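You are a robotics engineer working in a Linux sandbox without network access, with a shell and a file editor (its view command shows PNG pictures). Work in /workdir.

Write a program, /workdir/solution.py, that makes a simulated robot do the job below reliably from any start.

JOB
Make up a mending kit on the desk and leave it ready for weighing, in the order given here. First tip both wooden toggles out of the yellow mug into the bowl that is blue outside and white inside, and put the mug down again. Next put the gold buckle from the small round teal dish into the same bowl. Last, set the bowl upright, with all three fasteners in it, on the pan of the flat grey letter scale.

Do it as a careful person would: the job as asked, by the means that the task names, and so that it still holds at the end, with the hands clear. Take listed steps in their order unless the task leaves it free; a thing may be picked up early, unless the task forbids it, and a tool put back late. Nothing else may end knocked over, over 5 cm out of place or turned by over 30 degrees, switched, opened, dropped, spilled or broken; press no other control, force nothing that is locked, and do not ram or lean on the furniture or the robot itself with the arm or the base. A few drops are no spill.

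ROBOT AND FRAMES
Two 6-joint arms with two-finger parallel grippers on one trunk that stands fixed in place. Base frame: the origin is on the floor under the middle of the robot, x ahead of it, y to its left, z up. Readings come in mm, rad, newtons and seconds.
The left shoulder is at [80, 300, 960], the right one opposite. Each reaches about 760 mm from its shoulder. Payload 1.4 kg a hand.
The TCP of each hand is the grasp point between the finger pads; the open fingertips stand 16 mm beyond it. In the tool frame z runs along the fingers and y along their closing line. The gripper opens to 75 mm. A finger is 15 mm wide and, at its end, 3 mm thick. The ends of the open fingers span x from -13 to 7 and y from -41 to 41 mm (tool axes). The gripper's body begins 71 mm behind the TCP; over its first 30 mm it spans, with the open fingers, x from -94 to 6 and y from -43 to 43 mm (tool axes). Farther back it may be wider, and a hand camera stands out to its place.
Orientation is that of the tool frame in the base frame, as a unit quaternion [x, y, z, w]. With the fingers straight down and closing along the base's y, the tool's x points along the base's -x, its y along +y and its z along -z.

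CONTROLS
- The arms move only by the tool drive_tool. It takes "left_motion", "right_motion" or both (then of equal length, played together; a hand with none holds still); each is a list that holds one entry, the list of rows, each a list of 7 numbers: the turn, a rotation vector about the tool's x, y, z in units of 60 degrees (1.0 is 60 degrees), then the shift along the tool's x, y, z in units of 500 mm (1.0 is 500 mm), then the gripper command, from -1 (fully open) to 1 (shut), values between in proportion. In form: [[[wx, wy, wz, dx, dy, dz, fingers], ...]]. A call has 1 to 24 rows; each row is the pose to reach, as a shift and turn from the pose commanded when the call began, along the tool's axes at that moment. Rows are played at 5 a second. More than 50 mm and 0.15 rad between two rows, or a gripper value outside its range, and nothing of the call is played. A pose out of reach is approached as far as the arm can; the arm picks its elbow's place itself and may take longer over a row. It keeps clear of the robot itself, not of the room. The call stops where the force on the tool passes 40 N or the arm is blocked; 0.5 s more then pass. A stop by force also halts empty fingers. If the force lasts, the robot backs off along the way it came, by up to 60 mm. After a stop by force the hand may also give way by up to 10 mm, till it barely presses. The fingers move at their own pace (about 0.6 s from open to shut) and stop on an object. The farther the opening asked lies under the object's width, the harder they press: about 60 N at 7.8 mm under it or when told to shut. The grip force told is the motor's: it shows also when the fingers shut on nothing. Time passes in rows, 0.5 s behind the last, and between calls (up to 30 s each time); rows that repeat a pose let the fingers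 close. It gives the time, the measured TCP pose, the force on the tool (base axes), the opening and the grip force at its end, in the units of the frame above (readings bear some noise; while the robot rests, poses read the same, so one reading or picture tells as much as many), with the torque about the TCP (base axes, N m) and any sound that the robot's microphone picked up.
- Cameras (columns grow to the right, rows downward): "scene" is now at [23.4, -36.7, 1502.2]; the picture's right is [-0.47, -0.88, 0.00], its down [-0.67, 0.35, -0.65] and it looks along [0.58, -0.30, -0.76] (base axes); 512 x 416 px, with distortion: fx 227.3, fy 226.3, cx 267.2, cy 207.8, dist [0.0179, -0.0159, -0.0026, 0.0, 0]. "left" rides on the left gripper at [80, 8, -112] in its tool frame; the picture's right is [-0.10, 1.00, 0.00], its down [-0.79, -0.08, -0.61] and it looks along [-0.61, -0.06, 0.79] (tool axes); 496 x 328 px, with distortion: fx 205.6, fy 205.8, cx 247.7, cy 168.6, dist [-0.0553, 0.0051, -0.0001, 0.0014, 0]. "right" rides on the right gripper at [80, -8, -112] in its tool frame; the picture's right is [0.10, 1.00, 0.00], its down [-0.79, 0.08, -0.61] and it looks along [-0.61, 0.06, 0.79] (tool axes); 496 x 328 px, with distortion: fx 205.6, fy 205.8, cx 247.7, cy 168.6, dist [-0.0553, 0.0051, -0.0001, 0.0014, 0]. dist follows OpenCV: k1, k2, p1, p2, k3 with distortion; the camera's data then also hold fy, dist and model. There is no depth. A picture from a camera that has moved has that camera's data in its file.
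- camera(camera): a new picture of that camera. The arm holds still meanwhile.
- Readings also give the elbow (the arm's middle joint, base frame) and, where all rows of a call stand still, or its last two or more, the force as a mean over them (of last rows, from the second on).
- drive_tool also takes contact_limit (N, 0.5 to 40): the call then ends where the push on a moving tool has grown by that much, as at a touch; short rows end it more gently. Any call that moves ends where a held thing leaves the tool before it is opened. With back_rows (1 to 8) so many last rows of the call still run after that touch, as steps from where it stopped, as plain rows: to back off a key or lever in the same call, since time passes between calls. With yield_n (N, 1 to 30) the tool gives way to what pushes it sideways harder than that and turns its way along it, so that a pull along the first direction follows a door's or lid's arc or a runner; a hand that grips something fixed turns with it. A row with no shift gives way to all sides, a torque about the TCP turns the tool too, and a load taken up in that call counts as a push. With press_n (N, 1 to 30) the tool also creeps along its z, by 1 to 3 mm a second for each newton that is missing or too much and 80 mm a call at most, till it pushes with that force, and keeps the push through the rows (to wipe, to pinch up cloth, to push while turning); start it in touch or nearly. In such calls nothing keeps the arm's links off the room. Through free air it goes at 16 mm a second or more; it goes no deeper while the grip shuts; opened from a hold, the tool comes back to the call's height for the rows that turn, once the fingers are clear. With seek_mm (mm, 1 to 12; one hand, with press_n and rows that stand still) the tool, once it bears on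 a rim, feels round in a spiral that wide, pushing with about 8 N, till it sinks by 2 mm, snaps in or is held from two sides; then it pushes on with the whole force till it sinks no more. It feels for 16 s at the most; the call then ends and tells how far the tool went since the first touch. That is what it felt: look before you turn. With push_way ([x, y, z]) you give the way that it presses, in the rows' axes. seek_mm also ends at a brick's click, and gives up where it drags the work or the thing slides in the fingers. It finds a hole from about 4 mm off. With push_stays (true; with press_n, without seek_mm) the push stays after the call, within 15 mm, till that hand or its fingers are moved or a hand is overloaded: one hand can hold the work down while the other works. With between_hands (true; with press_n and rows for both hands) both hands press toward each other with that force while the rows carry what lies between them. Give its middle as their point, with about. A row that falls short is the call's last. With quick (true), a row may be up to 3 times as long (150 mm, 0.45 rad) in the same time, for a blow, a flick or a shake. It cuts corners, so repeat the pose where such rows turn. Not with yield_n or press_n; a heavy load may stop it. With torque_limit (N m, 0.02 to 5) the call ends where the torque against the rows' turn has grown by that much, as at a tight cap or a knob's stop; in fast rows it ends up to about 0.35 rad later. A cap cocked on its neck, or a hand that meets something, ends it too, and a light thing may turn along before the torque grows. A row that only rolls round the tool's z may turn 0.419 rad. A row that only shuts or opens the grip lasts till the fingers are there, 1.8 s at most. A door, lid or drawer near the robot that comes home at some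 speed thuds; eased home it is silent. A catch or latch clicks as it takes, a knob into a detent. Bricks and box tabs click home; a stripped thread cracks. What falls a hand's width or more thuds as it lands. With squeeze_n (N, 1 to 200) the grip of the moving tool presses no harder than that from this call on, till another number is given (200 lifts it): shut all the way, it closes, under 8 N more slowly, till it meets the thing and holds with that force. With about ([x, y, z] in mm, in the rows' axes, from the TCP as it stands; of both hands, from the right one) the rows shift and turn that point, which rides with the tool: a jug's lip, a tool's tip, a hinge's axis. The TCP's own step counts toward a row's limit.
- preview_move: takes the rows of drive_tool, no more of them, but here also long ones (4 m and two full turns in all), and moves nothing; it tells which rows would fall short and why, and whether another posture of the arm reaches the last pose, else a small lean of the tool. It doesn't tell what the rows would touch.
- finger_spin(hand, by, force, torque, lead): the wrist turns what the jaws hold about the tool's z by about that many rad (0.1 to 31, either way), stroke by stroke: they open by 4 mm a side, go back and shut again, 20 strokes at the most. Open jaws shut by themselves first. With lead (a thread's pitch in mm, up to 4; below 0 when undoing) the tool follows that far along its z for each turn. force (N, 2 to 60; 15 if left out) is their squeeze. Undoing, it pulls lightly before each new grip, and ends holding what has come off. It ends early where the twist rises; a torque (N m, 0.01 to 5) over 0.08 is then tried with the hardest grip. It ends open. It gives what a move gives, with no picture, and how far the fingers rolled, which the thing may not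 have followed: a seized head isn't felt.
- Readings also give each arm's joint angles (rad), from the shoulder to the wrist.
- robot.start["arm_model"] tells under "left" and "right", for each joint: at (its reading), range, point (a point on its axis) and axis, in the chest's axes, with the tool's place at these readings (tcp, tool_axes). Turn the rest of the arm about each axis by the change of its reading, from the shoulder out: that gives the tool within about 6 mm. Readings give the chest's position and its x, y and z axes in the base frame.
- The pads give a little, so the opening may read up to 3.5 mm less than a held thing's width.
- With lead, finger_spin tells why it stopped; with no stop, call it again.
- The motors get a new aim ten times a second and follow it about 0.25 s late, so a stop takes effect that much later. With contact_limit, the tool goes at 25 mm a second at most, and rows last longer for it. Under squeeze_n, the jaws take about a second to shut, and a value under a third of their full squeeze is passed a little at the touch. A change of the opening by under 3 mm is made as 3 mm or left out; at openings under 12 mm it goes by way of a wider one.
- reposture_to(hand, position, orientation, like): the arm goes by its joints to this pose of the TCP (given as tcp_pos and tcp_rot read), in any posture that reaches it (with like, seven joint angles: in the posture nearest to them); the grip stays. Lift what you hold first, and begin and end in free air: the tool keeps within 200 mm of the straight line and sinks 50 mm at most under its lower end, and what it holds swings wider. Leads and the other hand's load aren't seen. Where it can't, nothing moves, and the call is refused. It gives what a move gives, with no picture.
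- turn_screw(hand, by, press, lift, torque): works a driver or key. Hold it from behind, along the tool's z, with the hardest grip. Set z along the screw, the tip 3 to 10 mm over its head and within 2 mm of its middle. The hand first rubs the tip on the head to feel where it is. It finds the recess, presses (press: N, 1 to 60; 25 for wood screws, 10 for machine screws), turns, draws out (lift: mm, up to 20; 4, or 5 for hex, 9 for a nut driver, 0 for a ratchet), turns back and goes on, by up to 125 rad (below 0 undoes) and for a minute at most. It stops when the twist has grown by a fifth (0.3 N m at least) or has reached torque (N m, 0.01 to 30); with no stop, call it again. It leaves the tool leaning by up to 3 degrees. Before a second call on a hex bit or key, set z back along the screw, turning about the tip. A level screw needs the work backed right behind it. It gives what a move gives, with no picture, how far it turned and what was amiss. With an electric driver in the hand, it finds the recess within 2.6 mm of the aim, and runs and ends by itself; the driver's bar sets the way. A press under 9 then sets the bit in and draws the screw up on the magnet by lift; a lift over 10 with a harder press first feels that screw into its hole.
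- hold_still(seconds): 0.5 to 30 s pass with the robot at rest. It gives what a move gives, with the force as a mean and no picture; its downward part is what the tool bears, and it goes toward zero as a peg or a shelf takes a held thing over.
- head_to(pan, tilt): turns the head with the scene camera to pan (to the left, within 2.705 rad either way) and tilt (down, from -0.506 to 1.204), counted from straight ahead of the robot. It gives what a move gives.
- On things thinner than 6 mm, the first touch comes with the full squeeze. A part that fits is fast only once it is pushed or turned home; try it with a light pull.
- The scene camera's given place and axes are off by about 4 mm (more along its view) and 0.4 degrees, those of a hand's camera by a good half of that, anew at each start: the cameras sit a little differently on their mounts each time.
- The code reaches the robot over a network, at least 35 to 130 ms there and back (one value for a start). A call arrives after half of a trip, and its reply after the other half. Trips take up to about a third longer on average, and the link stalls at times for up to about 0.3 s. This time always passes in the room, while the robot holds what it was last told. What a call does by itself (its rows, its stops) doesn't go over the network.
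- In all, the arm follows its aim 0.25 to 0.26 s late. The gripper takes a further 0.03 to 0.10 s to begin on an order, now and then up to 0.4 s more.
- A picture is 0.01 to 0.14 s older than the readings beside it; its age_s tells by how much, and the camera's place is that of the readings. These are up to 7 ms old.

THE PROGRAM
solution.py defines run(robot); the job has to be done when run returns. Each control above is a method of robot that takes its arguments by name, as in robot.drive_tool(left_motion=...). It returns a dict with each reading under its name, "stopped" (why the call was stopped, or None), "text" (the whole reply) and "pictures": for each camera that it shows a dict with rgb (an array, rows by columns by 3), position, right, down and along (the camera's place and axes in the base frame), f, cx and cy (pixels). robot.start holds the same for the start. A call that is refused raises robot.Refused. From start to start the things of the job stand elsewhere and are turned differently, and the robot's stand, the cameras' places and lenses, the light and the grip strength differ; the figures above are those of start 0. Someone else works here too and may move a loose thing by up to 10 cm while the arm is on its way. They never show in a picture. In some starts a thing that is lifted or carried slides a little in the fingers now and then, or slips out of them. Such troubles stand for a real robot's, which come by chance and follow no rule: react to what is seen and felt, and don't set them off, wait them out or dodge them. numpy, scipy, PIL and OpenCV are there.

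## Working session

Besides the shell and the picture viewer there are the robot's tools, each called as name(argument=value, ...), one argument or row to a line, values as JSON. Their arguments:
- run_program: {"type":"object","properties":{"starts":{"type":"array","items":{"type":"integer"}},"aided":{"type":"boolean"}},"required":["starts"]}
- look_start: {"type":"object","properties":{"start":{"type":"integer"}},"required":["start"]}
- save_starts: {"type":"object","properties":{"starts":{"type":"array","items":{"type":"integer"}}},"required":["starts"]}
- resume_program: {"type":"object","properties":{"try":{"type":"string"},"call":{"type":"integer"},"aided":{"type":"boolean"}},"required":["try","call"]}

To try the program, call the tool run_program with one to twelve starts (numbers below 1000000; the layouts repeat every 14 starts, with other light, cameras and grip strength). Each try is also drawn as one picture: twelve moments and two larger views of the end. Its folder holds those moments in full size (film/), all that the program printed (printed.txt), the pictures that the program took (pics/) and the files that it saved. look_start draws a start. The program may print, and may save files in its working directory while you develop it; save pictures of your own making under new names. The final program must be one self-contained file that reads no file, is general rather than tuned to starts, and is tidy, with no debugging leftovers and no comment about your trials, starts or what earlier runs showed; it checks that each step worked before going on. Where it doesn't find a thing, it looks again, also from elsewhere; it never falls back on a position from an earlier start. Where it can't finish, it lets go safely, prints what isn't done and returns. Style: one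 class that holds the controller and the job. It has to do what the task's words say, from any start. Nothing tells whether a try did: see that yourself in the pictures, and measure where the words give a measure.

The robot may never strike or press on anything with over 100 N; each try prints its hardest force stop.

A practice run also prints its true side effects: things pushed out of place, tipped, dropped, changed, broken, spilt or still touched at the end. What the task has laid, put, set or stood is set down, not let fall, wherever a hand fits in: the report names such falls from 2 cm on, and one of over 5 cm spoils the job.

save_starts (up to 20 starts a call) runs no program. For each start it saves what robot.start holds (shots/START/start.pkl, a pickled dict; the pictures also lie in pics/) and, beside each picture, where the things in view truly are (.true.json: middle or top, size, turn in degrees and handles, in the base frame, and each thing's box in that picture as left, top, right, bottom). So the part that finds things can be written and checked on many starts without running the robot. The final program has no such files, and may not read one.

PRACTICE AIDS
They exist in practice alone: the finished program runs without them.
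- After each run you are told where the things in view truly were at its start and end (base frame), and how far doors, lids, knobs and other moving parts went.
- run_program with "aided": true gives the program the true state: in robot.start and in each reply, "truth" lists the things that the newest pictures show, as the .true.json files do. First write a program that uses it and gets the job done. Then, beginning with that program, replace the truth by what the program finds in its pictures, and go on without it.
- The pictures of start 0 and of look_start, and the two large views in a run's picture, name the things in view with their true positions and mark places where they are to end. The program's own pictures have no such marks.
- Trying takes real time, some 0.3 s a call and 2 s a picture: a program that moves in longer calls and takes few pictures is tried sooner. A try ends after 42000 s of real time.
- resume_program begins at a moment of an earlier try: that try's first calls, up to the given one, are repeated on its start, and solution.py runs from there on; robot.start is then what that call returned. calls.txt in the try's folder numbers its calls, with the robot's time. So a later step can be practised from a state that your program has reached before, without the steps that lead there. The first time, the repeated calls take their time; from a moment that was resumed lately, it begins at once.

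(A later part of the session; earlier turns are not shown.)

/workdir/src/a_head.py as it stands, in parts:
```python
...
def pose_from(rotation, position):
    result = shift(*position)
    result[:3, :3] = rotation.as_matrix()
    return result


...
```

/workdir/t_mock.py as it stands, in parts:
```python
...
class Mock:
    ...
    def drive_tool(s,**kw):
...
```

run_program(
  starts=[112,113,114,117,119,121],
  aided=true,
)

```text
start 112: the program ran to its end; ended at 134 s after 79 calls; force stops 0; side effects: none; picture: runs/012_start112/film.png
truly, at the start (base frame, mm): mug middle [564.0, -308.0, 807.0], turned -142.0 degrees; cereal bowl middle [438.0, -146.0, 794.0], turned -140.0 degrees; belt buckle middle [329.0, 16.0, 766.0], turned -142.0 degrees; letter scale pan top [691.0, -102.0, 778.0], turned -142.0 degrees; stitch selector middle [394.0, 281.0, 965.0], turned to 0.0 degrees (shut 0.0, open 70.0); winder spindle middle [450.0, 330.0, 1033.0], turned to 0.0 degrees (shut 0.0, open 360.0); sewing speed dial middle [394.0, 281.0, 875.0], turned to 0.0 degrees (shut 0.0, open 70.0); handwheel middle [495.0, 273.0, 975.0], turned to -0.0 degrees (shut 0.0, open 360.0); sewing machine middle [366.0, 436.0, 926.0], turned -52.0 degrees; thread spool middle [369.0, 240.0, 787.0], turned -99.0 degrees; sewing machine switch middle [403.0, 248.0, 795.0], turned to -0.0 degrees (shut 0.0, open 20.0); empty bobbin middle [315.0, 299.0, 766.0], turned -142.0 degrees; bobbin cover middle [226.0, 497.0, 830.0], slid to 0.0 (shut 0.0, open 28.0); wound bobbin middle [235.0, 503.0, 822.0], turned -142.0 degrees; trinket dish middle [329.0, 16.0, 771.0], turned -142.0 degrees; spares drawer middle [521.0, 584.0, 1225.0], slid to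 0.0 (shut 0.0, open 126.0)
truly, at the end (base frame, mm): mug middle [562.0, -306.0, 807.0], turned -142.0 degrees; cereal bowl middle [695.0, -116.0, 812.0], turned 133.0 degrees; wooden toggle middle [722.0, -128.0, 798.0], turned 143.0 degrees; wooden toggle middle [703.0, -95.0, 791.0], turned 153.0 degrees; belt buckle middle [696.0, -128.0, 788.0], turned 102.0 degrees; letter scale pan top [691.0, -102.0, 778.0], turned -142.0 degrees; stitch selector middle [394.0, 281.0, 965.0], turned to 0.0 degrees (shut 0.0, open 70.0); winder spindle middle [450.0, 330.0, 1033.0], turned to 0.0 degrees (shut 0.0, open 360.0); letter scale tare button middle [583.0, -55.0, 779.0], slid to -0.0 (shut 0.0, open 2.0); letter scale middle [680.0, -88.0, 769.0], turned -142.0 degrees; sewing speed dial middle [394.0, 281.0, 875.0], turned to 0.0 degrees (shut 0.0, open 70.0); handwheel middle [495.0, 273.0, 975.0], turned to -0.0 degrees (shut 0.0, open 360.0); sewing machine middle [366.0, 436.0, 926.0], turned -52.0 degrees; thread spool middle [369.0, 240.0, 787.0], turned -99.0 degrees; sewing machine switch middle [403.0, 248.0, 795.0], turned to -0.0 degrees (shut 0.0, open 20.0); empty bobbin middle [315.0, 299.0, 766.0], turned -142.0 degrees
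truly, parts that move: stitch selector turns from 0 (shut) to 70 (open) degrees: 0 at the start, 0 to 0 on the way, 0 at the end; winder spindle turns from 0 (shut) to 360 (open) degrees: 0 at the start, 0 to 0 on the way, 0 at the end; sewing speed dial turns from 0 (shut) to 70 (open) degrees: 0 at the start, 0 to 0 on the way, 0 at the end; handwheel turns from 0 (shut) to 360 (open) degrees: -0 at the start, -0 to -0 on the way, -0 at the end; sewing machine switch turns from 0 (shut) to 20 (open) degrees: -0 at the start, -0 to -0 on the way, -0 at the end; bobbin cover slides from 0 (shut) to 28 (open) mm: 0 at the start, 0 to 0 on the way, 0 at the end; spares drawer slides from 0 (shut) to 126 (open) mm: 0 at the start, 0 to 0 on the way, 0 at the end; letter scale tare button slides from 0 (shut) to 2 (open) mm: -0 at the start, -0 to -0 on the way, -0 at the end
The mending kit stands on the scale.

start 113: the program ran to its end; ended at 158 s after 83 calls; force stops 0; side effects: buckle was dropped, not set down; belt buckle was let fall 8 cm into its place; picture: runs/012_start113/film.png
truly, at the start (base frame, mm): mug middle [600.0, -203.0, 807.0], turned -138.0 degrees; cereal bowl middle [460.0, -95.0, 794.0], turned 116.0 degrees; belt buckle middle [345.0, 105.0, 766.0], turned -138.0 degrees; letter scale pan top [714.0, 11.0, 778.0], turned -138.0 degrees; thread spool middle [369.0, 330.0, 787.0], turned -95.0 degrees; sewing machine switch middle [403.0, 340.0, 795.0], turned to -0.0 degrees (shut 0.0, open 20.0); sewing speed dial middle [391.0, 373.0, 875.0], turned to 0.0 degrees (shut 0.0, open 70.0); stitch selector middle [391.0, 373.0, 965.0], turned to 0.0 degrees (shut 0.0, open 70.0); trinket dish middle [345.0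, 105.0, 771.0], turned -138.0 degrees; handwheel middle [493.0, 372.0, 975.0], turned to -0.0 degrees (shut 0.0, open 360.0); empty bobbin middle [312.0, 386.0, 766.0], turned -138.0 degrees; sewing machine middle [354.0, 525.0, 926.0], turned -48.0 degrees; letter scale tare button middle [603.0, 51.0, 779.0], slid to -0.0 (shut 0.0, open 2.0); stapler middle [742.0, 277.0, 776.0], turned -128.0 degrees; stapler arm middle [741.0, 276.0, 801.0], turned to -0.0 degrees (shut 0.0, open 9.0); letter scale middle [702.0, 24.0, 769.0], turned -138.0 degrees
truly, at the end (base frame, mm): mug middle [604.0, -201.0, 807.0], turned -138.0 degrees; cereal bowl middle [713.0, 9.0, 812.0], turned 171.0 degrees; wooden toggle middle [738.0, -12.0, 798.0], turned 27.0 degrees; wooden toggle middle [734.0, 11.0, 791.0], turned 110.0 degrees; belt buckle middle [708.0, 25.0, 794.0], turned -163.0 degrees; letter scale pan top [714.0, 11.0, 778.0], turned -138.0 degrees; letter scale tare button middle [603.0, 51.0, 779.0], slid to -0.0 (shut 0.0, open 2.0); letter scale middle [702.0, 24.0, 769.0], turned -138.0 degrees; stapler arm middle [741.0, 276.0, 801.0], turned to -0.0 degrees (shut 0.0, open 9.0); stapler middle [742.0, 277.0, 776.0], turned -128.0 degrees; trinket dish middle [347.0, 102.0, 771.0], turned -137.0 degrees; battery charger middle [880.0, -165.0, 776.0], turned -48.0 degrees; thread spool middle [797.0, 287.0, 1227.0], turned -58.0 degrees; thread spool middle [844.0, 290.0, 1227.0], turned -96.0 degrees; thread spool middle [369.0, 330.0, 787.0], turned -95.0 degrees; thread spool middle [809.0, 325.0, 1227.0], turned -128.0 degrees
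truly, parts that move: sewing machine switch turns from 0 (shut) to 20 (open) degrees: -0 at the start, -0 to -0 on the way, -0 at the end; sewing speed dial turns from 0 (shut) to 70 (open) degrees: 0 at the start, 0 to 0 on the way, 0 at the end; stitch selector turns from 0 (shut) to 70 (open) degrees: 0 at the start, 0 to 0 on the way, 0 at the end; handwheel turns from 0 (shut) to 360 (open) degrees: -0 at the start, -0 to -0 on the way, -0 at the end; letter scale tare button slides from 0 (shut) to 2 (open) mm: -0 at the start, -0 to -0 on the way, -0 at the end; stapler arm turns from 0 (shut) to 9 (open) degrees: -0 at the start, -0 to -0 on the way, -0 at the end; charger contact 1 slides from 0 (shut) to 4 (open) mm: -0 at the start, -0 to -0 on the way, -0 at the end; charger contact 2 slides from 0 (shut) to 4 (open) mm: -0 at the start, -0 to -0 on the way, -0 at the end
Trouble: the left arm stopped: stopped in row 18 (left hand): the held thing left the tool; the commanded pose is now the measured one
The mending kit stands on the scale.

start 114: the program ran to its end; ended at 140 s after 93 calls; force stops 0; side effects: none; picture: runs/012_start114/film.png
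truly, at the start (base frame, mm): mug middle [581.0, -204.0, 807.0], turned -140.0 degrees; cereal bowl middle [411.0, -40.0, 794.0], turned -62.0 degrees; belt buckle middle [338.0, 114.0, 766.0], turned -140.0 degrees; letter scale pan top [703.0, 5.0, 778.0], turned -140.0 degrees; thread spool middle [372.0, 338.0, 787.0], turned -97.0 degrees; sewing machine switch middle [406.0, 347.0, 795.0], turned to -0.0 degrees (shut 0.0, open 20.0); stitch selector middle [396.0, 380.0, 965.0], turned to 0.0 degrees (shut 0.0, open 70.0); empty bobbin middle [317.0, 396.0, 766.0], turned -140.0 degrees; handwheel middle [498.0, 375.0, 975.0], turned to -0.0 degrees (shut 0.0, open 360.0); trinket dish middle [338.0, 114.0, 771.0], turned -140.0 degrees; sewing machine middle [365.0, 534.0, 926.0], turned -50.0 degrees; letter scale tare button middle [595.0, 49.0, 779.0], slid to -0.0 (shut 0.0, open 2.0); stapler middle [743.0, 270.0, 776.0], turned -130.0 degrees; stapler arm middle [742.0, 268.0, 801.0], turned to -0.0 degrees (shut 0.0, open 9.0)
truly, at the end (base frame, mm): mug middle [585.0, -206.0, 807.0], turned -141.0 degrees; cereal bowl middle [707.0, 4.0, 812.0], turned -107.0 degrees; wooden toggle middle [701.0, 8.0, 791.0], turned -125.0 degrees; wooden toggle middle [697.0, 24.0, 791.0], turned -141.0 degrees; belt buckle middle [725.0, 2.0, 790.0], turned 151.0 degrees; letter scale pan top [703.0, 5.0, 778.0], turned -140.0 degrees; thread spool middle [372.0, 338.0, 787.0], turned -97.0 degrees; sewing machine switch middle [406.0, 347.0, 795.0], turned to -0.0 degrees (shut 0.0, open 20.0); stitch selector middle [396.0, 380.0, 965.0], turned to 0.0 degrees (shut 0.0, open 70.0); empty bobbin middle [317.0, 396.0, 766.0], turned -140.0 degrees;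 letter scale tare button middle [595.0, 49.0, 779.0], slid to -0.0 (shut 0.0, open 2.0); letter scale middle [692.0, 18.0, 769.0], turned -140.0 degrees; handwheel middle [498.0, 375.0, 975.0], turned to -0.0 degrees (shut 0.0, open 360.0); trinket dish middle [338.0, 114.0, 771.0], turned -140.0 degrees; sewing machine middle [365.0, 534.0, 926.0], turned -50.0 degrees; charger contact 1 middle [864.0, -134.0, 790.0], slid to -0.0 (shut 0.0, open 4.0)
truly, parts that move: sewing machine switch turns from 0 (shut) to 20 (open) degrees: -0 at the start, -0 to -0 on the way, -0 at the end; stitch selector turns from 0 (shut) to 70 (open) degrees: 0 at the start, 0 to 0 on the way, 0 at the end; handwheel turns from 0 (shut) to 360 (open) degrees: -0 at the start, -0 to -0 on the way, -0 at the end; letter scale tare button slides from 0 (shut) to 2 (open) mm: -0 at the start, -0 to -0 on the way, -0 at the end; stapler arm turns from 0 (shut) to 9 (open) degrees: -0 at the start, -0 to -0 on the way, -0 at the end; charger contact 1 slides from 0 (shut) to 4 (open) mm: -0 at the start, -0 to -0 on the way, -0 at the end; charger contact 2 slides from 0 (shut) to 4 (open) mm: -0 at the start, -0 to -0 on the way, -0 at the end; sewing speed dial turns from 0 (shut) to 70 (open) degrees: 0 at the start, 0 to 0 on the way, 0 at the end
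The mending kit stands on the scale.

start 117: the program ran to its end; ended at 151 s after 84 calls; force stops 0; side effects: buckle was dropped, not set down; belt buckle was let fall 7 cm into its place; picture: runs/012_start117/film.png
truly, at the start (base frame, mm): mug middle [622.0, -290.0, 807.0], turned -140.0 degrees; cereal bowl middle [472.0, -142.0, 794.0], turned -95.0 degrees; belt buckle middle [379.0, 28.0, 766.0], turned -140.0 degrees; letter scale pan top [744.0, -81.0, 778.0], turned -140.0 degrees; empty bobbin middle [357.0, 310.0, 766.0], turned -140.0 degrees; thread spool middle [412.0, 252.0, 787.0], turned -97.0 degrees; stitch selector middle [436.0, 294.0, 965.0], turned to 0.0 degrees (shut 0.0, open 70.0); sewing machine switch middle [446.0, 261.0, 795.0], turned to -0.0 degrees (shut 0.0, open 20.0); sewing machine middle [405.0, 448.0, 926.0], turned -50.0 degrees; handwheel middle [538.0, 289.0, 975.0], turned to -0.0 degrees (shut 0.0, open 360.0); trinket dish middle [379.0, 28.0, 771.0], turned -140.0 degrees; winder spindle middle [491.0, 344.0, 1033.0], turned to 0.0 degrees (shut 0.0, open 360.0); bobbin cover middle [263.0, 505.0, 830.0], slid to 0.0 (shut 0.0, open 28.0); wound bobbin middle [271.0, 512.0, 822.0], turned -140.0 degrees; letter scale tare button middle [635.0, -37.0, 779.0], slid to -0.0 (shut 0.0, open 2.0); letter scale middle [732.0, -67.0, 769.0], turned -140.0 degrees
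truly, at the end (base frame, mm): mug middle [639.0, -292.0, 807.0], turned -152.0 degrees; cereal bowl middle [751.0, -77.0, 812.0], turned -134.0 degrees; belt buckle middle [766.0, -83.0, 788.0], turned 172.0 degrees; letter scale pan top [744.0, -81.0, 778.0], turned -140.0 degrees; empty bobbin middle [357.0, 310.0, 766.0], turned -140.0 degrees; thread spool middle [412.0, 252.0, 787.0], turned -97.0 degrees; stitch selector middle [436.0, 294.0, 965.0], turned to 0.0 degrees (shut 0.0, open 70.0); sewing machine switch middle [446.0, 261.0, 795.0], turned to -0.0 degrees (shut 0.0, open 20.0); letter scale middle [732.0, -67.0, 769.0], turned -140.0 degrees; sewing machine middle [405.0, 448.0, 926.0], turned -50.0 degrees; handwheel middle [538.0, 289.0, 975.0], turned to -0.0 degrees (shut 0.0, open 360.0); trinket dish middle [380.0, 26.0, 771.0], turned -140.0 degrees; winder spindle middle [491.0, 344.0, 1033.0], turned to 0.0 degrees (shut 0.0, open 360.0); bobbin cover middle [263.0, 505.0, 830.0], slid to 0.0 (shut 0.0, open 28.0); wound bobbin middle [271.0, 512.0, 822.0], turned -140.0 degrees; charger contact 1 middle [905.0, -219.0, 790.0], slid to -0.0 (shut 0.0, open 4.0)
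truly, parts that move: stitch selector turns from 0 (shut) to 70 (open) degrees: 0 at the start, 0 to 0 on the way, 0 at the end; sewing machine switch turns from 0 (shut) to 20 (open) degrees: -0 at the start, -0 to -0 on the way, -0 at the end; handwheel turns from 0 (shut) to 360 (open) degrees: -0 at the start, -0 to -0 on the way, -0 at the end; winder spindle turns from 0 (shut) to 360 (open) degrees: 0 at the start, 0 to 0 on the way, 0 at the end; bobbin cover slides from 0 (shut) to 28 (open) mm: 0 at the start, 0 to 0 on the way, 0 at the end; letter scale tare button slides from 0 (shut) to 2 (open) mm: -0 at the start, -0 to -0 on the way, -0 at the end; sewing speed dial turns from 0 (shut) to 70 (open) degrees: 0 at the start, 0 to 0 on the way, 0 at the end; sewing start key slides from 0 (shut) to 3 (open) mm: -0 at the start, -0 to -0 on the way, -0 at the end
Trouble: the right arm stopped: stopped in row 15 (right hand): the held thing left the tool; the commanded pose is now the measured one
The mending kit stands on the scale.

start 119: the program ran to its end; ended at 270 s after 192 calls; force stops 0; side effects: mug tipped; picture: runs/012_start119/film.png
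truly, at the start (base frame, mm): mug middle [656.0, -133.0, 807.0], turned -129.0 degrees; cereal bowl middle [461.0, 7.0, 794.0], turned -136.0 degrees; belt buckle middle [355.0, 131.0, 766.0], turned -129.0 degrees; letter scale pan top [735.0, 96.0, 778.0], turned -129.0 degrees; sewing speed dial middle [360.0, 403.0, 875.0], turned to 0.0 degrees (shut 0.0, open 70.0); sewing machine switch middle [376.0, 372.0, 795.0], turned to -0.0 degrees (shut 0.0, open 20.0); thread spool middle [345.0, 357.0, 787.0], turned -86.0 degrees; stitch selector middle [360.0, 403.0, 965.0], turned to 0.0 degrees (shut 0.0, open 70.0); handwheel middle [460.0, 418.0, 975.0], turned to -0.0 degrees (shut 0.0, open 360.0); empty bobbin middle [279.0, 403.0, 766.0], turned -129.0 degrees; trinket dish middle [355.0, 131.0, 771.0], turned -129.0 degrees; sewing machine middle [299.0, 548.0, 926.0], turned -39.0 degrees; letter scale tare button middle [619.0, 118.0, 779.0], slid to -0.0 (shut 0.0, open 2.0); stapler middle [721.0, 363.0, 776.0], turned -119.0 degrees; stapler arm middle [720.0, 362.0, 801.0], turned to -0.0 degrees (shut 0.0, open 9.0); bobbin cover middle [149.0, 576.0, 830.0], slid to 0.0 (shut 0.0, open 28.0)
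truly, at the end (base frame, mm): mug middle [665.0, -211.0, 791.0], turned -164.0 degrees; cereal bowl middle [461.0, 7.0, 794.0], turned -136.0 degrees; belt buckle middle [355.0, 131.0, 766.0], turned -129.0 degrees; letter scale pan top [735.0, 96.0, 778.0], turned -129.0 degrees; thread spool middle [345.0, 357.0, 787.0], turned -86.0 degrees; sewing speed dial middle [360.0, 403.0, 875.0], turned to 0.0 degrees (shut 0.0, open 70.0); trinket dish middle [355.0, 131.0, 771.0], turned -129.0 degrees; handwheel middle [461.0, 418.0, 975.0], turned to 0.0 degrees (shut 0.0, open 360.0); empty bobbin middle [279.0, 403.0, 766.0], turned -129.0 degrees; sewing machine middle [299.0, 548.0, 926.0], turned -39.0 degrees; letter scale tare button middle [619.0, 118.0, 779.0], slid to -0.0 (shut 0.0, open 2.0); stapler middle [721.0, 363.0, 776.0], turned -119.0 degrees; stapler arm middle [720.0, 362.0, 801.0], turned to -0.0 degrees (shut 0.0, open 9.0); letter scale middle [721.0, 107.0, 769.0], turned -129.0 degrees; wound bobbin middle [155.0, 585.0, 822.0], turned -129.0 degrees; sewing start key middle [156.0, 585.0, 950.0], slid to -0.0 (shut 0.0, open 3.0)
truly, parts that move: sewing speed dial turns from 0 (shut) to 70 (open) degrees: 0 at the start, 0 to 0 on the way, 0 at the end; sewing machine switch turns from 0 (shut) to 20 (open) degrees: -0 at the start, -0 to -0 on the way, -0 at the end; stitch selector turns from 0 (shut) to 70 (open) degrees: 0 at the start, 0 to 0 on the way, 0 at the end; handwheel turns from 0 (shut) to 360 (open) degrees: -0 at the start, -0 to -0 on the way, 0 at the end; letter scale tare button slides from 0 (shut) to 2 (open) mm: -0 at the start, -0 to -0 on the way, -0 at the end; stapler arm turns from 0 (shut) to 9 (open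) degrees: -0 at the start, -0 to -0 on the way, -0 at the end; bobbin cover slides from 0 (shut) to 28 (open) mm: 0 at the start, 0 to 0 on the way, 0 at the end; charger contact 1 slides from 0 (shut) to 4 (open) mm: -0 at the start, -0 to -0 on the way, -0 at the end
Trouble: neither hand can get there
Trouble: the right arm stopped: stopped in row 7 (right hand): the held thing left the tool; the commanded pose is now the measured one
Trouble: the mug does not show from close by
Trouble: the mug does not show from close by
Trouble: the mug does not show from close by
Not done: tip both toggles into the bowl; put the buckle into the bowl; set the bowl on the scale

start 121: the program ran to its end; ended at 229 s after 142 calls; force stops 0; side effects: none; picture: runs/012_start121/film.png
truly, at the start (base frame, mm): mug middle [646.0, -177.0, 807.0], turned -128.0 degrees; cereal bowl middle [514.0, -92.0, 794.0], turned 26.0 degrees; belt buckle middle [343.0, 85.0, 766.0], turned -128.0 degrees; letter scale pan top [722.0, 53.0, 778.0], turned -128.0 degrees; handwheel middle [445.0, 373.0, 975.0], turned to -0.0 degrees (shut 0.0, open 360.0); sewing speed dial middle [344.0, 357.0, 875.0], turned to 0.0 degrees (shut 0.0, open 70.0); thread spool middle [330.0, 311.0, 787.0], turned -85.0 degrees; stapler arm middle [706.0, 319.0, 801.0], turned to -0.0 degrees (shut 0.0, open 9.0); stapler middle [706.0, 320.0, 776.0], turned -118.0 degrees; sewing machine cord middle [573.0, 521.0, 775.0]; empty bobbin middle [264.0, 357.0, 766.0], turned -128.0 degrees; letter scale tare button middle [607.0, 74.0, 779.0], slid to -0.0 (shut 0.0, open 2.0); sewing machine middle [282.0, 501.0, 926.0], turned -38.0 degrees; trinket dish middle [343.0,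 85.0, 771.0], turned -128.0 degrees; letter scale middle [708.0, 64.0, 769.0], turned -128.0 degrees; sewing machine plug middle [665.0, 592.0, 870.0], turned -38.0 degrees
truly, at the end (base frame, mm): mug middle [648.0, -176.0, 807.0], turned -129.0 degrees; cereal bowl middle [514.0, -92.0, 794.0], turned 26.0 degrees; wooden toggle middle [521.0, -98.0, 773.0], turned 101.0 degrees; wooden toggle middle [494.0, -102.0, 773.0], turned -63.0 degrees; belt buckle middle [510.0, -73.0, 776.0], turned -165.0 degrees; letter scale pan top [722.0, 53.0, 778.0], turned -128.0 degrees; thread spool middle [330.0, 311.0, 787.0], turned -85.0 degrees; letter scale tare button middle [607.0, 74.0, 779.0], slid to -0.0 (shut 0.0, open 2.0); stapler middle [706.0, 320.0, 776.0], turned -118.0 degrees; stapler arm middle [706.0, 319.0, 801.0], turned to -0.0 degrees (shut 0.0, open 9.0); trinket dish middle [345.0, 83.0, 771.0], turned -128.0 degrees; winder spindle middle [388.0, 418.0, 1033.0], turned to 0.0 degrees (shut 0.0, open 360.0); empty bobbin middle [264.0, 357.0, 766.0], turned -128.0 degrees; letter scale middle [708.0, 64.0, 769.0], turned -128.0 degrees; sewing machine middle [282.0, 501.0, 926.0], turned -38.0 degrees
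truly, parts that move: handwheel turns from 0 (shut) to 360 (open) degrees: -0 at the start, -0 to -0 on the way, -0 at the end; sewing speed dial turns from 0 (shut) to 70 (open) degrees: 0 at the start, 0 to 0 on the way, 0 at the end; stapler arm turns from 0 (shut) to 9 (open) degrees: -0 at the start, -0 to -0 on the way, -0 at the end; letter scale tare button slides from 0 (shut) to 2 (open) mm: -0 at the start, -0 to -0 on the way, -0 at the end; sewing machine switch turns from 0 (shut) to 20 (open) degrees: -0 at the start, -0 to -0 on the way, -0 at the end; stitch selector turns from 0 (shut) to 70 (open) degrees: 0 at the start, 0 to 0 on the way, 0 at the end; charger contact 1 slides from 0 (shut) to 4 (open) mm: -0 at the start, -0 to -0 on the way, -0 at the end; winder spindle turns from 0 (shut) to 360 (open) degrees: 0 at the start, 0 to 0 on the way, 0 at the end
Trouble: neither hand can get there
Trouble: the bowl does not show from close by
Trouble: neither hand can get there
Trouble: neither hand can get there
Trouble: neither hand can get there
Not done: set the bowl on the scale
```

```bash
cd /workdir && for s in 112 113 114 117; do echo == $s; grep -E "PICK|INHAND|MOVED|STOP|SOUND|fingers \w+ 0|offsets" runs/012_start$s/log.txt | cut -c1-130; done; echo == 119; head -42 runs/012_start119/log.txt | cut -c1-150
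```

```text
== 112
PICK mug t 0.0
#12 fingers right 0 -> 13.4 err [-0.5 -0.6 -1.2] -> [ 0.6 -0.2 -0.6] F [-0.5, -0.1, 0.9]
  INHAND #13 mug tilt-off -0 loc [-6.  0. 42.] w 13.4
  offsets right [-0.3  0.   0.4 -1.8 -1.8  1.3] lean 55 w 13.4
PICK buckle t 49.6
#40 fingers right 0 -> 23.2 err [ 2.1  2.5 10.5] -> [ 1.6  4.1 10.3] F [0.8, 0.7, 4.3]
  INHAND #41 buckle tilt-off 0 loc [ 4. -3. 17.] w 23.2
  offsets right [ 0.5 -0.2  0.4 -1.5  0.2 -0. ] lean 1 w 23.2
PICK bowl t 95.6
  MOVED #63 bowl [ 7. -1.  3.] tcp-to-it 67
  MOVED #63 buckle [ 7. -1.  3.] tcp-to-it 79
#63 fingers right 0 -> 10.7 err [ 1.5 -0.5  0.5] -> [ 1.1 -0.  -0.8] F [-1.0, -1.5, 2.2]
  INHAND #64 bowl tilt-off 6 loc [-3. 56. 36.] w 10.7
  offsets right [ 0.3 -0.8  0.8 -1.8 -0.4  0.5] lean 20 w 10.7
== 113
PICK mug t 0.0
#11 fingers right 0 -> 13.8 err [-0.7 -0.2  1.1] -> [-0.2  0.2  1.3] F [-4.3, 0.3, 0.7]
  INHAND #12 mug tilt-off 1 loc [-6. -7. 46.] w 13.8
  offsets right [ 1.2  0.6  0.4 -1.5  0.6  0.2] lean 55 w 13.8
  INHAND #23 mug tilt-off 1 loc [-9. -6. 46.] w 13.8
PICK buckle t 60.5
#45 fingers left 0 -> 23.2 err [-0.3 -0.  10.8] -> [-1.5  0.5 10.9] F [0.8, 0.3, 8.4]
  INHAND #46 buckle tilt-off -1 loc [-1.  2. 20.] w 23.2
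  offsets left [-1.  -1.  -0.  -0.4 -1.3  1.2] lean 1 w 23.2
  STOP 47 clock: 88.5 | left_tcp_pos: [459.0, -68.4, 866.6] | left_tcp_rot: [0.344, 0.916, -0.088, 0.188] | left_wrist_force: [2.0
#48 fingers left 0 -> 0.0 err [0. 0. 0.] -> [0.4 0.4 0.1] F [0.5, 0.3, 0.5]
PICK bowl t 102.7
  MOVED #68 bowl [ 4. -2.  5.] tcp-to-it 72
#68 fingers left 0 -> 11.5 err [0.1 0.  0.4] -> [-1.   1.3 -3.6] F [-3.3, 2.3, 0.8]
  INHAND #69 bowl tilt-off 8 loc [ 25. -64.  23.] w 11.5
  offsets left [-0.9 -0.6  0.3 -0.8 -2.   0.3] lean 48 w 11.5
== 114
PICK mug t 0.0
#12 fingers right 0 -> 13.6 err [ 0.4  0.4 -0.2] -> [ 1.  -0.1  0.3] F [-5.0, -1.0, 1.8]
  INHAND #13 mug tilt-off 1 loc [-11.  -8.  54.] w 13.6
  offsets right [-0.2  1.2  0.5  1.1 -0.4 -0.2] lean 55 w 13.6
PICK buckle t 53.1
#47 fingers right 0 -> 23.2 err [0.9 2.8 9.9] -> [1.4 2.8 9.6] F [0.3, 1.4, 3.5]
  INHAND #48 buckle tilt-off 1 loc [-6. -7. 18.] w 23.2
  offsets right [-0.7  0.7  0.4  3.8  0.4 -1.6] lean 10 w 23.2
PICK bowl t 95.7
  MOVED #67 bowl [3. 3. 6.] tcp-to-it 71
  MOVED #67 buckle [6. 5. 5.] tcp-to-it 86
#67 fingers right 0 -> 10.8 err [-1.5 -0.9 -0.3] -> [-2.4 -1.6 -3.5] F [-2.2, -0.6, -0.4]
  INHAND #68 bowl tilt-off 10 loc [ 9. 60. 36.] w 10.8
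  offsets right [-0.3  0.6  0.5  3.3  0.4 -0.5] lean 48 w 10.8
  MOVED #88 buckle [-4.  5. -9.] tcp-to-it 94
== 117
PICK mug t 0.0
  MOVED #13 mug [6. 0. 1.] tcp-to-it 48
#13 fingers right 0 -> 14.0 err [ 0.6 -0.4  1.7] -> [ 0.3 -0.4  0.9] F [-4.5, -0.6, 0.8]
  INHAND #14 mug tilt-off 11 loc [ 0.  0. 47.] w 14.0
  offsets right [-0.8  0.5  0.2 -0.3 -1.3  2.9] lean 55 w 14.0
  INHAND #25 mug tilt-off 17 loc [ 4.  1. 52.] w 13.2
  INHAND #26 mug tilt-off 12 loc [ 3. -0. 51.] w 13.2
  INHAND #31 mug tilt-off -1 loc [-15.   0.  53.] w 13.6
PICK buckle t 61.5
#48 fingers right 0 -> 23.2 err [ 0.3  0.4 10.5] -> [-0.4  2.1 10.4] F [-1.6, -1.9, 4.9]
  INHAND #49 buckle tilt-off 1 loc [-4. -3. 19.] w 23.2
  offsets right [-0.4 -0.6  0.9  0.9  0.2  1.8] lean 0 w 23.2
  STOP 51 clock: 87.9 | left_tcp_pos: [298.7, 243.7, 884.9] | left_tcp_rot: [0.001, 1.0, -0.004, 0.0] | left_wrist_force: [0.0, -0
#52 fingers right 0 -> 0.0 err [0. 0. 0.] -> [-0.   0.1  0.1] F [-0.2, 1.1, 0.2]
PICK bowl t 101.4
  MOVED #68 bowl [11.  2.  6.] tcp-to-it 71
  MOVED #68 buckle [ 17. -12.   1.] tcp-to-it 85
#68 fingers right 0 -> 10.6 err [-0.5 -0.5  0.9] -> [-3.2 -3.  -4.4] F [-1.8, -0.5, 0.5]
  INHAND #69 bowl tilt-off 11 loc [10. 62. 32.] w 10.6
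  offsets right [-0.1 -0.9  1.7  0.5 -0.2  1.9] lean 48 w 10.6
  MOVED #79 buckle [-3.  3. -5.] tcp-to-it 90
== 119
#1 look scene: mug[-6.  1.]+6deg bowl[-3. -2.] dish[-3. -1.] scale[-2. -3.] (scale 0.94) (mugness 0.81)
PICK mug t 0.0
#4 look right: mug[-14.  -2.]+150deg bowl[-9. -4.] (mugness 0.91) (match 0.91)
LET GO 4
#5 fingers right 46 -> 46.0 err [-0.3  0.9  2.7] -> [-0.3  1.1  2.7] F [-6.9, -1.8, -0.9]
#9 look scene: mug[-14.  -1.]+6deg bowl[-9. -4.] dish[-9. -2.] scale[-10.  -4.] (scale 0.93) (mugness 0.80)
#12 look left: bowl[-8. -6.] (mugness 0.63) (match 0.69)
  contents [0.0] 0.0 [] False
#14 look left: bowl[-10.  -3.] dish[-8. -3.] (buckle 0.45) (mugness 0.00) (match 0.27)
  contents [0.0] 0.0 [] False
#17 look left: mug[-13.  -3.]+6deg bowl[-10.  -2.] (mugness 0.89) (match 0.87)
  contents [0.0] 0.0 [] False
PICK mug t 27.8
#22 look right: mug[-12.  -1.]-2deg bowl[-8. -1.] (mugness 0.89) (match 0.91)
#23 settle right [-1.8  0.6 -5.1] -> [-0.3 -0.4 -0.1] in 1 tcp [ 587. -199.  870.]
#25 look right: (match 0.69)
#26 look scene: mug[-13.  -2.]+2deg bowl[-9. -4.] dish[-9. -2.] scale[-7. -7.] (scale 0.93) (mugness 0.84)
#28 fingers right 46 -> 46.0 err [ 0.4 -0.4  5.4] -> [ 0.3 -0.6  4.8] F [-5.3, 2.1, 0.7]
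#29 settle right [ 0.8 -1.6  4.1] -> [ 1.6 -0.4  0.7] in 1 tcp [ 619. -172.  827.]
  MOVED #31 mug [11. -5.  1.] tcp-to-it 62
#31 fingers right 0 -> 13.9 err [ 1.6 -0.4  0.7] -> [1.1 0.4 0.4] F [-1.0, -0.3, 0.7]
  INHAND #32 mug tilt-off 1 loc [-13. -19.  58.] w 13.9
#32 settle right [-1.6  0.8 -7. ] -> [-0.7 -0.2 -0.1] in 1 tcp [ 616. -171.  851.]
  offsets right [ 0.6  1.8  0.4  3.3  0.9 -2.6] lean 55 w 13.9
  STOP 34 clock: 55.2 | left_tcp_pos: [395.0, 259.5, 881.7] | left_tcp_rot: [0.064, 0.998, 0.001, 0.003] | left_wrist_force: [0.0, -0.5, -0.4] | left_
  INHAND #34 mug tilt-off 62 loc [146. -33.  66.] w 0.0
LET GO 34
#35 fingers right 0 -> 0.0 err [0. 0. 0.] -> [ 0.1 -0.2 -0. ] F [-0.1, 0.1, -0.2]
#36 fingers right 46 -> 46.4 err [ 0.1 -0.2 -0. ] -> [ 0.2 -0.3 -0.1] F [-1.5, -0.7, 0.5]
#40 look scene: bowl[-9. -4.] dish[-9. -2.] scale[-7. -4.] (scale 0.94) (mugness 0.01)
#41 look left: bowl[-10.  -5.] dish[-11.  -3.] buckle[-11.  -5.]-179deg (buckle 0.74) (mugness 0.03) (match 0.02)
#42 look right: bowl[-11.  -4.] (mugness 0.00) (match 0.00)
#44 look scene: bowl[-8. -5.] dish[-9. -3.] scale[-7. -7.] (scale 0.93) (mugness 0.00)
#46 look scene: bowl[-4. -1.] dish[-5. -1.] scale[-2. -0.] (scale 0.92) (mugness 0.25)
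#48 look scene: bowl[-3. -2.] dish[-4. -1.] scale[-2. -3.] (scale 0.94) (mugness 0.00)
#50 look scene: bowl[-2. -1.] dish[-3. -1.] scale[ 1. -0.] (scale 0.95) (mugness 0.00)
#54 look scene: bowl[-3. -2.] dish[-4. -1.] scale[-2. -0.] (scale 0.94) (mugness 0.00)
#55 look left: bowl[-4. -1.] dish[-5.  1.] buckle[-5. -1.]-179deg (buckle 0.71) (mugness 0.07) (match 0.07)
#60 look scene: bowl[-4. -1.] dish[-5. -1.] scale[-2. -0.] (scale 0.94) (mugness 0.00)
#61 look right: bowl[-4.  0.] dish[-4. -2.] buckle[-4.  1.]-175deg (buckle 0.56) (mugness 0.00) (match 0.00)
#66 look left: bowl[-5. -2.] (mugness 0.01) (match 0.02)
  contents [0.0] 0.0 [] False
```

```bash
cd /workdir && echo == 121; grep -v -E "settle|fingers \w+ [1-9]" runs/012_start121/log.txt | cut -c1-150
```

```text
== 121
#1 look scene: mug[ 4. -3.]+6deg bowl[ 3. -6.] dish[ 1. -5.] scale[ 9. -5.] (scale 0.92) (mugness 0.76)
PICK mug t 0.0
#4 look right: mug[5. 2.]+1deg bowl[ 5. -0.] (mugness 0.88) (match 0.92)
#8 look right: (match 0.85)
#14 fingers right 0 -> 13.8 err [ 0.5 -0.6  0.8] -> [ 0.5 -0.6  0.9] F [-3.0, 0.4, 0.0]
  INHAND #15 mug tilt-off 1 loc [-6.  5. 45.] w 13.8
  offsets right [-0.9  0.4  0.2 -2.6 -3.3 -3. ] lean 55 w 13.8
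#19 look scene: bowl[ 4. -0.] dish[ 2. -0.] scale[ 9. -2.] (scale 0.76)
  INHAND #25 mug tilt-off 4 loc [-4.  6. 47.] w 13.8
#36 look right: bowl[8. 3.] dish[6. 2.] buckle[5. 4.]-180deg (buckle 0.78) (mugness 0.85) (match 0.79)
  contents [0.99, 0.98, 0.01] 0.0 [[-21.0, -11.0], [5.0, -6.0]] False
PICK buckle t 63.7
#38 look right: dish[ 5. -1.] buckle[6. 1.]-180deg (buckle 0.75) (match 0.00)
#41 look right: dish[ 5. -3.] buckle[ 5. -2.]-180deg (buckle 0.85) (mugness 0.00) (match 0.00)
#47 fingers right 0 -> 23.1 err [ 1.4  1.6 10.7] -> [ 0.   3.9 10.7] F [-0.6, -0.7, 5.1]
  INHAND #48 buckle tilt-off 1 loc [ 3.  6. 17.] w 23.1
  offsets right [-0.6  0.1  0.1 -1.9 -2.2 -2.8] lean 5 w 23.1
#53 look right: mug[6. 2.]+5deg bowl[8. 1.] dish[ 5. -1.] (mugness 0.84)
#60 look right: bowl[8. 2.] dish[ 5. -1.] (buckle 0.27) (mugness 0.85) (match 0.88)
  contents [0.99, 0.98, 0.31] 262.13284 [[-21.0, -11.0], [5.0, -6.0]] True
PICK bowl t 102.7
#65 look left: (mugness 0.01) (match 0.32)
#66 look scene: bowl[367. -24.] dish[6. 0.] (mugness 0.45)
LET GO 66
#71 look scene: mug[7. 3.]+5deg bowl[ 6. -0.] dish[5. 0.] scale[11. -0.] (scale 0.90) (mugness 0.77)
#74 look right: bowl[7. 2.] dish[ 5. -1.] (buckle 0.28) (mugness 0.86) (match 0.87)
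#75 look scene: bowl[6. 0.] dish[6. 0.] scale[11. -0.] (scale 0.87) (mugness 0.00)
PICK bowl t 126.6
#80 look left: (mugness 0.62) (match 0.30)
#81 look scene: dish[5. 0.] (mugness 0.66)
#83 look left: (mugness 0.62) (match 0.29)
#84 look scene: mug[6. 3.]+8deg dish[5. 0.] (mugness 0.67)
#86 look left: mug[6. 3.]+13deg (mugness 0.61) (match 0.62)
#87 look scene: bowl[ 299. -108.] dish[5. 1.] (mugness 0.66)
#92 look right: (mugness 0.02) (match 0.00)
#93 look scene: mug[7. 3.]+5deg bowl[ 7. -0.] dish[5. 0.] scale[11.  3.] (scale 0.86) (mugness 0.78)
LET GO 93
#98 look scene: mug[7. 3.]+6deg bowl[7. 0.] dish[5. 1.] scale[11.  3.] (scale 0.90) (mugness 0.77)
#101 look right: mug[6. 3.]+6deg bowl[8. 2.] dish[ 6. -1.] (buckle 0.28) (mugness 0.85) (match 0.86)
#102 look scene: bowl[6. 0.] dish[5. 0.] scale[11. -0.] (scale 0.86) (mugness 0.00)
PICK bowl t 165.1
#107 look left: (mugness 0.56) (match 0.54)
#108 look scene: bowl[362. -29.] dish[5. 0.] scale[-797. -701.] (scale 0.62) (mugness 0.65)
LET GO 108
#113 look scene: mug[7. 3.]+6deg bowl[7. 0.] dish[5. 0.] scale[11.  3.] (scale 0.89) (mugness 0.77)
#116 look right: bowl[7. 1.] dish[ 6. -1.] (buckle 0.28) (mugness 0.85) (match 0.84)
#117 look scene: bowl[6. 0.] dish[ 5. -0.] scale[11. -0.] (scale 0.86) (mugness 0.00)
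PICK bowl t 188.1
#122 look left: (mugness 0.55) (match 0.52)
#123 look scene: mug[6. 4.]+9deg bowl[354. -24.] dish[5. 0.] (mugness 0.64)
LET GO 123
#128 look scene: mug[7. 4.]+9deg bowl[7. 0.] dish[5. 0.] scale[11.  3.] (scale 0.89) (mugness 0.77)
#131 look right: mug[6. 3.]+6deg bowl[7. 2.] dish[ 5. -1.] (buckle 0.27) (mugness 0.84) (match 0.86)
#132 look scene: bowl[6. 0.] dish[ 5. -0.] scale[11. -0.] (scale 0.85) (mugness 0.00)
PICK bowl t 210.9
#137 look left: (mugness 0.61) (match 0.55)
#138 look scene: bowl[365. -28.] dish[5. 0.] (mugness 0.68)
LET GO 138
END t 229.0 calls 142
```

```bash
cd /workdir
cat > t_hand.py <<'E'
from replay import *
N = {'mug': 'mug', 'bowl': 'cereal bowl', 'buckle': 'belt buckle'}
run,name,a,b=sys.argv[1],sys.argv[2],int(sys.argv[3]),int(sys.argv[4])
L=pickle.load(open(glob.glob(f'/workdir/runs/{run}*/log.pkl')[0],'rb'))
for i,(n,kw,r) in enumerate(L,1):
    if a<=i<=b and n=='drive_tool':
        h='left' if 'left_motion' in kw else 'right'
        t={x['name']:x for x in r.get('truth') or []}.get(N[name])
        T=pose_from(Rotation.from_quat(r[h+'_tcp_rot']),r[h+'_tcp_pos'])
        print(i,len(kw[h+'_motion'][0]),'t',r['clock'],'tcp',T[:3,3].round(),'w',r[h+'_gripper_width'],'g',r[h+'_grasp_force'],'loc',np.linalg.solve(T,np.r_[t['centre'],1])[:3] if t else None,'z',t and t['centre'][2],'tilt',t and t['tilt'],(r['stopped'] or '')[:17])
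E
python3 t_hand.py 012_start117 mug 12 32; echo; python3 t_hand.py 012_start117 buckle 47 51;echo; python3 t_hand.py 012_start113 buckle 44 47; echo; python3 t_hand.py 012_start112 buckle 39 48; echo; python3 t_hand.py 012_start119 mug 30 34;  echo; python3 t_hand.py 012_start113 mug 11 26
```

```text
12 2 t 15.4 tcp [ 598. -315.  831.] w 46.0 g 0.0 loc [-0.7  4.6 42.3] z 807.0 tilt 0 
13 3 t 16.7 tcp [ 597. -315.  830.] w 14.0 g 56.9 loc [-5.1  0.7 45.3] z 808.0 tilt 0 
14 6 t 18.5 tcp [ 597. -314.  852.] w 14.0 g 56.5 loc [ 4.9  1.3 45.5] z 821.0 tilt 11 
15 15 t 22.1 tcp [ 516. -140.  957.] w 13.4 g 57.0 loc [ 0.5 -7.5 51. ] z 910.0 tilt 59 
16 15 t 25.7 tcp [441. -44. 947.] w 13.2 g 56.9 loc [-6.7 -4.1 52.5] z 895.0 tilt 69 
17 2 t 26.6 tcp [439. -45. 946.] w 13.2 g 56.8 loc [-7.5 -4.  52.8] z 894.0 tilt 69 
18 2 t 27.6 tcp [439. -45. 948.] w 13.2 g 57.5 loc [-7.6 -3.8 52.8] z 896.0 tilt 69 
20 2 t 28.8 tcp [439. -45. 949.] w 13.2 g 56.8 loc [-7.3 -3.9 52.9] z 896.0 tilt 69 
21 12 t 31.7 tcp [ 453. -116.  936.] w 13.2 g 56.8 loc [-3.8 -1.3 49.2] z 902.0 tilt 114 
22 12 t 34.7 tcp [ 461. -163.  914.] w 13.2 g 57.2 loc [-2.2  2.8 48.2] z 903.0 tilt 143 
23 20 t 39.2 tcp [440. -46. 948.] w 13.2 g 57.1 loc [-7.7 -4.1 52.2] z 896.0 tilt 69 
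24 15 t 42.8 tcp [ 524. -152.  959.] w 13.2 g 56.6 loc [ 4.  -4.7 50.3] z 914.0 tilt 58 
25 15 t 46.4 tcp [ 598. -316.  858.] w 13.2 g 56.4 loc [ 8.7  2.6 50.9] z 822.0 tilt 18 
26 5 t 48.0 tcp [ 609. -315.  852.] w 13.2 g 57.0 loc [ 7.8  1.9 50. ] z 819.0 tilt 16 
27 2 t 48.9 tcp [ 609. -315.  851.] w 13.2 g 57.1 loc [ 7.3  0.6 49.4] z 819.0 tilt 16 
28 2 t 49.9 tcp [ 608. -314.  850.] w 13.2 g 57.1 loc [ 6.8 -0.9 48.5] z 819.0 tilt 15 
29 2 t 50.8 tcp [ 608. -315.  849.] w 13.2 g 56.5 loc [ 6.2 -0.4 48.9] z 818.0 tilt 15 
30 2 t 51.8 tcp [ 608. -315.  849.] w 13.2 g 56.7 loc [ 6.1 -0.3 48.7] z 818.0 tilt 14 
31 3 t 53.0 tcp [ 604. -322.  829.] w 13.6 g 56.7 loc [-10.1   1.2  51.1] z 808.0 tilt 1 
32 3 t 54.3 tcp [ 584. -318.  798.] w 25.6 g 0.0 loc [-44.2 -15.   40.5] z 807.0 tilt 0 

47 3 t 79.8 tcp [376.  37. 782.] w 45.6 g 0.1 loc [ 4.  -8.7 16. ] z 766.0 tilt 0 
48 3 t 81.1 tcp [375.  39. 782.] w 23.2 g 57.2 loc [ 3.6 -6.3 15.9] z 766.0 tilt 0 
49 7 t 83.1 tcp [373.  35. 801.] w 23.2 g 57.0 loc [ 2.9 -6.2 17.1] z 784.0 tilt 2 
50 2 t 84.0 tcp [377.  36. 806.] w 23.2 g 56.6 loc [ 3.8 -5.5 17. ] z 789.0 tilt 1 
51 18 t 87.9 tcp [ 488. -130.  871.] w 0.0 g 40.8 loc [28.6 11.8 92.3] z 774.0 tilt 18 stopped in row 15

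44 2 t 81.2 tcp [341. 108. 780.] w 46.0 g 0.3 loc [-1.8 -4.7 14.2] z 766.0 tilt 0 
45 3 t 82.6 tcp [340. 108. 780.] w 23.2 g 58.4 loc [-0.8 -1.8 14.4] z 766.0 tilt 0 
46 7 t 84.5 tcp [340. 108. 804.] w 23.2 g 59.0 loc [-1.2 -2.  15. ] z 789.0 tilt 0 
47 19 t 88.5 tcp [459. -68. 867.] w 0.0 g 45.6 loc [17.3  0.5 90.4] z 777.0 tilt 22 stopped in row 18

39 3 t 68.3 tcp [331.  14. 784.] w 46.0 g 0.0 loc [ 0.   2.7 17.6] z 766.0 tilt 0 
40 3 t 69.6 tcp [330.  16. 783.] w 23.2 g 60.2 loc [ 0.6 -0.4 17.4] z 766.0 tilt 0 
41 7 t 71.6 tcp [328.  11. 806.] w 23.2 g 60.1 loc [-0.4  0.4 19. ] z 787.0 tilt 1 
42 17 t 75.6 tcp [ 455. -149.  869.] w 23.2 g 60.2 loc [ 0.2  1.8 13.5] z 856.0 tilt 14 
43 2 t 76.5 tcp [ 455. -148.  872.] w 23.2 g 60.1 loc [ 0.5  1.5 13.4] z 859.0 tilt 14 
45 2 t 77.7 tcp [ 457. -148.  872.] w 23.2 g 60.1 loc [ 0.9  0.6 12.4] z 860.0 tilt 15 
46 15 t 81.3 tcp [ 457. -149.  795.] w 23.2 g 59.7 loc [-0.2  0.6 12.2] z 783.0 tilt 15 
47 3 t 82.6 tcp [ 457. -149.  794.] w 35.0 g 0.0 loc [11.5  6.5 21.5] z 770.0 tilt 0 
48 7 t 84.6 tcp [ 454. -150.  869.] w 35.0 g 0.0 loc [24.7  7.8 95.4] z 770.0 tilt 0 

30 2 t 48.6 tcp [ 633. -173.  855.] w 46.0 g 0.1 loc [17.9  8.7 63.8] z 807.0 tilt 0 
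31 3 t 50.1 tcp [ 633. -172.  855.] w 13.9 g 60.5 loc [15.7 -4.1 65.5] z 808.0 tilt 0 
32 6 t 51.9 tcp [ 630. -172.  872.] w 13.9 g 59.8 loc [19.8 -4.3 67.2] z 821.0 tilt 1 
33 2 t 52.9 tcp [ 630. -173.  879.] w 13.9 g 59.6 loc [21.5 -3.6 67.8] z 826.0 tilt 2 
34 18 t 55.2 tcp [ 618. -118.  940.] w 0.0 g 45.4 loc [166.3  -8.   72.9] z 791.0 tilt 89 stopped in row 7 

11 3 t 14.8 tcp [ 567. -237.  832.] w 13.8 g 58.5 loc [-7.6  0.4 52.9] z 808.0 tilt 1 
12 6 t 16.6 tcp [ 568. -236.  854.] w 13.8 g 59.0 loc [-5.7  0.1 53.8] z 828.0 tilt 1 
13 15 t 20.2 tcp [480. -85. 968.] w 13.8 g 59.0 loc [-11.2  -3.9  54.2] z 922.0 tilt 49 
14 14 t 23.5 tcp [411. -12. 956.] w 13.8 g 58.9 loc [-15.    1.   54.7] z 902.0 tilt 57 
15 2 t 24.5 tcp [409. -14. 950.] w 13.8 g 59.3 loc [-15.1   0.3  53.7] z 897.0 tilt 57 
16 2 t 25.4 tcp [411. -11. 951.] w 13.8 g 59.1 loc [-15.2   0.6  54.6] z 897.0 tilt 57 
18 2 t 26.6 tcp [411. -11. 951.] w 13.8 g 58.9 loc [-15.2   0.6  54.6] z 897.0 tilt 57 
19 12 t 29.6 tcp [436. -80. 943.] w 13.8 g 58.9 loc [-14.8  -1.8  58.3] z 896.0 tilt 103 
20 12 t 32.5 tcp [ 456. -128.  922.] w 13.8 g 59.0 loc [-15.7  -6.   59.7] z 896.0 tilt 132 
21 18 t 36.6 tcp [410. -12. 953.] w 13.8 g 59.4 loc [-17.   -0.4  54.1] z 899.0 tilt 55 
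22 15 t 40.2 tcp [ 497. -104.  964.] w 13.8 g 58.9 loc [-11.1  -2.5  54.5] z 921.0 tilt 42 
23 14 t 43.6 tcp [ 569. -237.  858.] w 13.8 g 59.1 loc [-8.8  1.6 54.8] z 834.0 tilt 2 
24 5 t 45.1 tcp [ 570. -237.  836.] w 13.8 g 58.7 loc [-9.9  1.4 54.5] z 813.0 tilt 2 
25 3 t 46.3 tcp [ 566. -236.  830.] w 13.8 g 58.8 loc [-10.8   0.4  53.6] z 808.0 tilt 2 
26 3 t 48.4 tcp [ 566. -236.  831.] w 25.8 g 0.0 loc [-10.1   0.6  56. ] z 807.0 tilt 0 
```

```bash
cd /workdir && cat > solution.py <<'E'
import numpy as np, cv2
def run(robot):
    hand = 'right' if robot.start['right_gripper_width'] < 40 else 'left'
    ims = []
    for i in range(16):
        p = robot.camera(camera=hand)['pictures'][hand]
        ims.append(cv2.resize(p['rgb'][110:180, 205:290, ::-1], None, fx=2.6, fy=2.6, interpolation=cv2.INTER_CUBIC))
        rows = [[0, 0.2 * np.sin(a), 0.3 * np.sin(a), 0.1 * np.sin(a), 0.05 * np.sin(2 * a), -0.02 * (1 - np.cos(a)), 1] for a in np.linspace(0, 2 * np.pi, 21)[1:]]
        r = robot.drive_tool(**{hand + '_motion': [[list(map(float, x)) for x in rows]]})
        if r['stopped']:
            print(i, r['clock'], r[hand + '_gripper_width'], r['stopped']); break
    print('rounds', i, r[hand + '_gripper_width'])
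    ims += [ims[0] * 0] * (16 - len(ims))
    cv2.imwrite('creep.png', np.vstack([np.hstack(ims[:8]), np.hstack(ims[8:])]))
E
```

```text
(no output)
```

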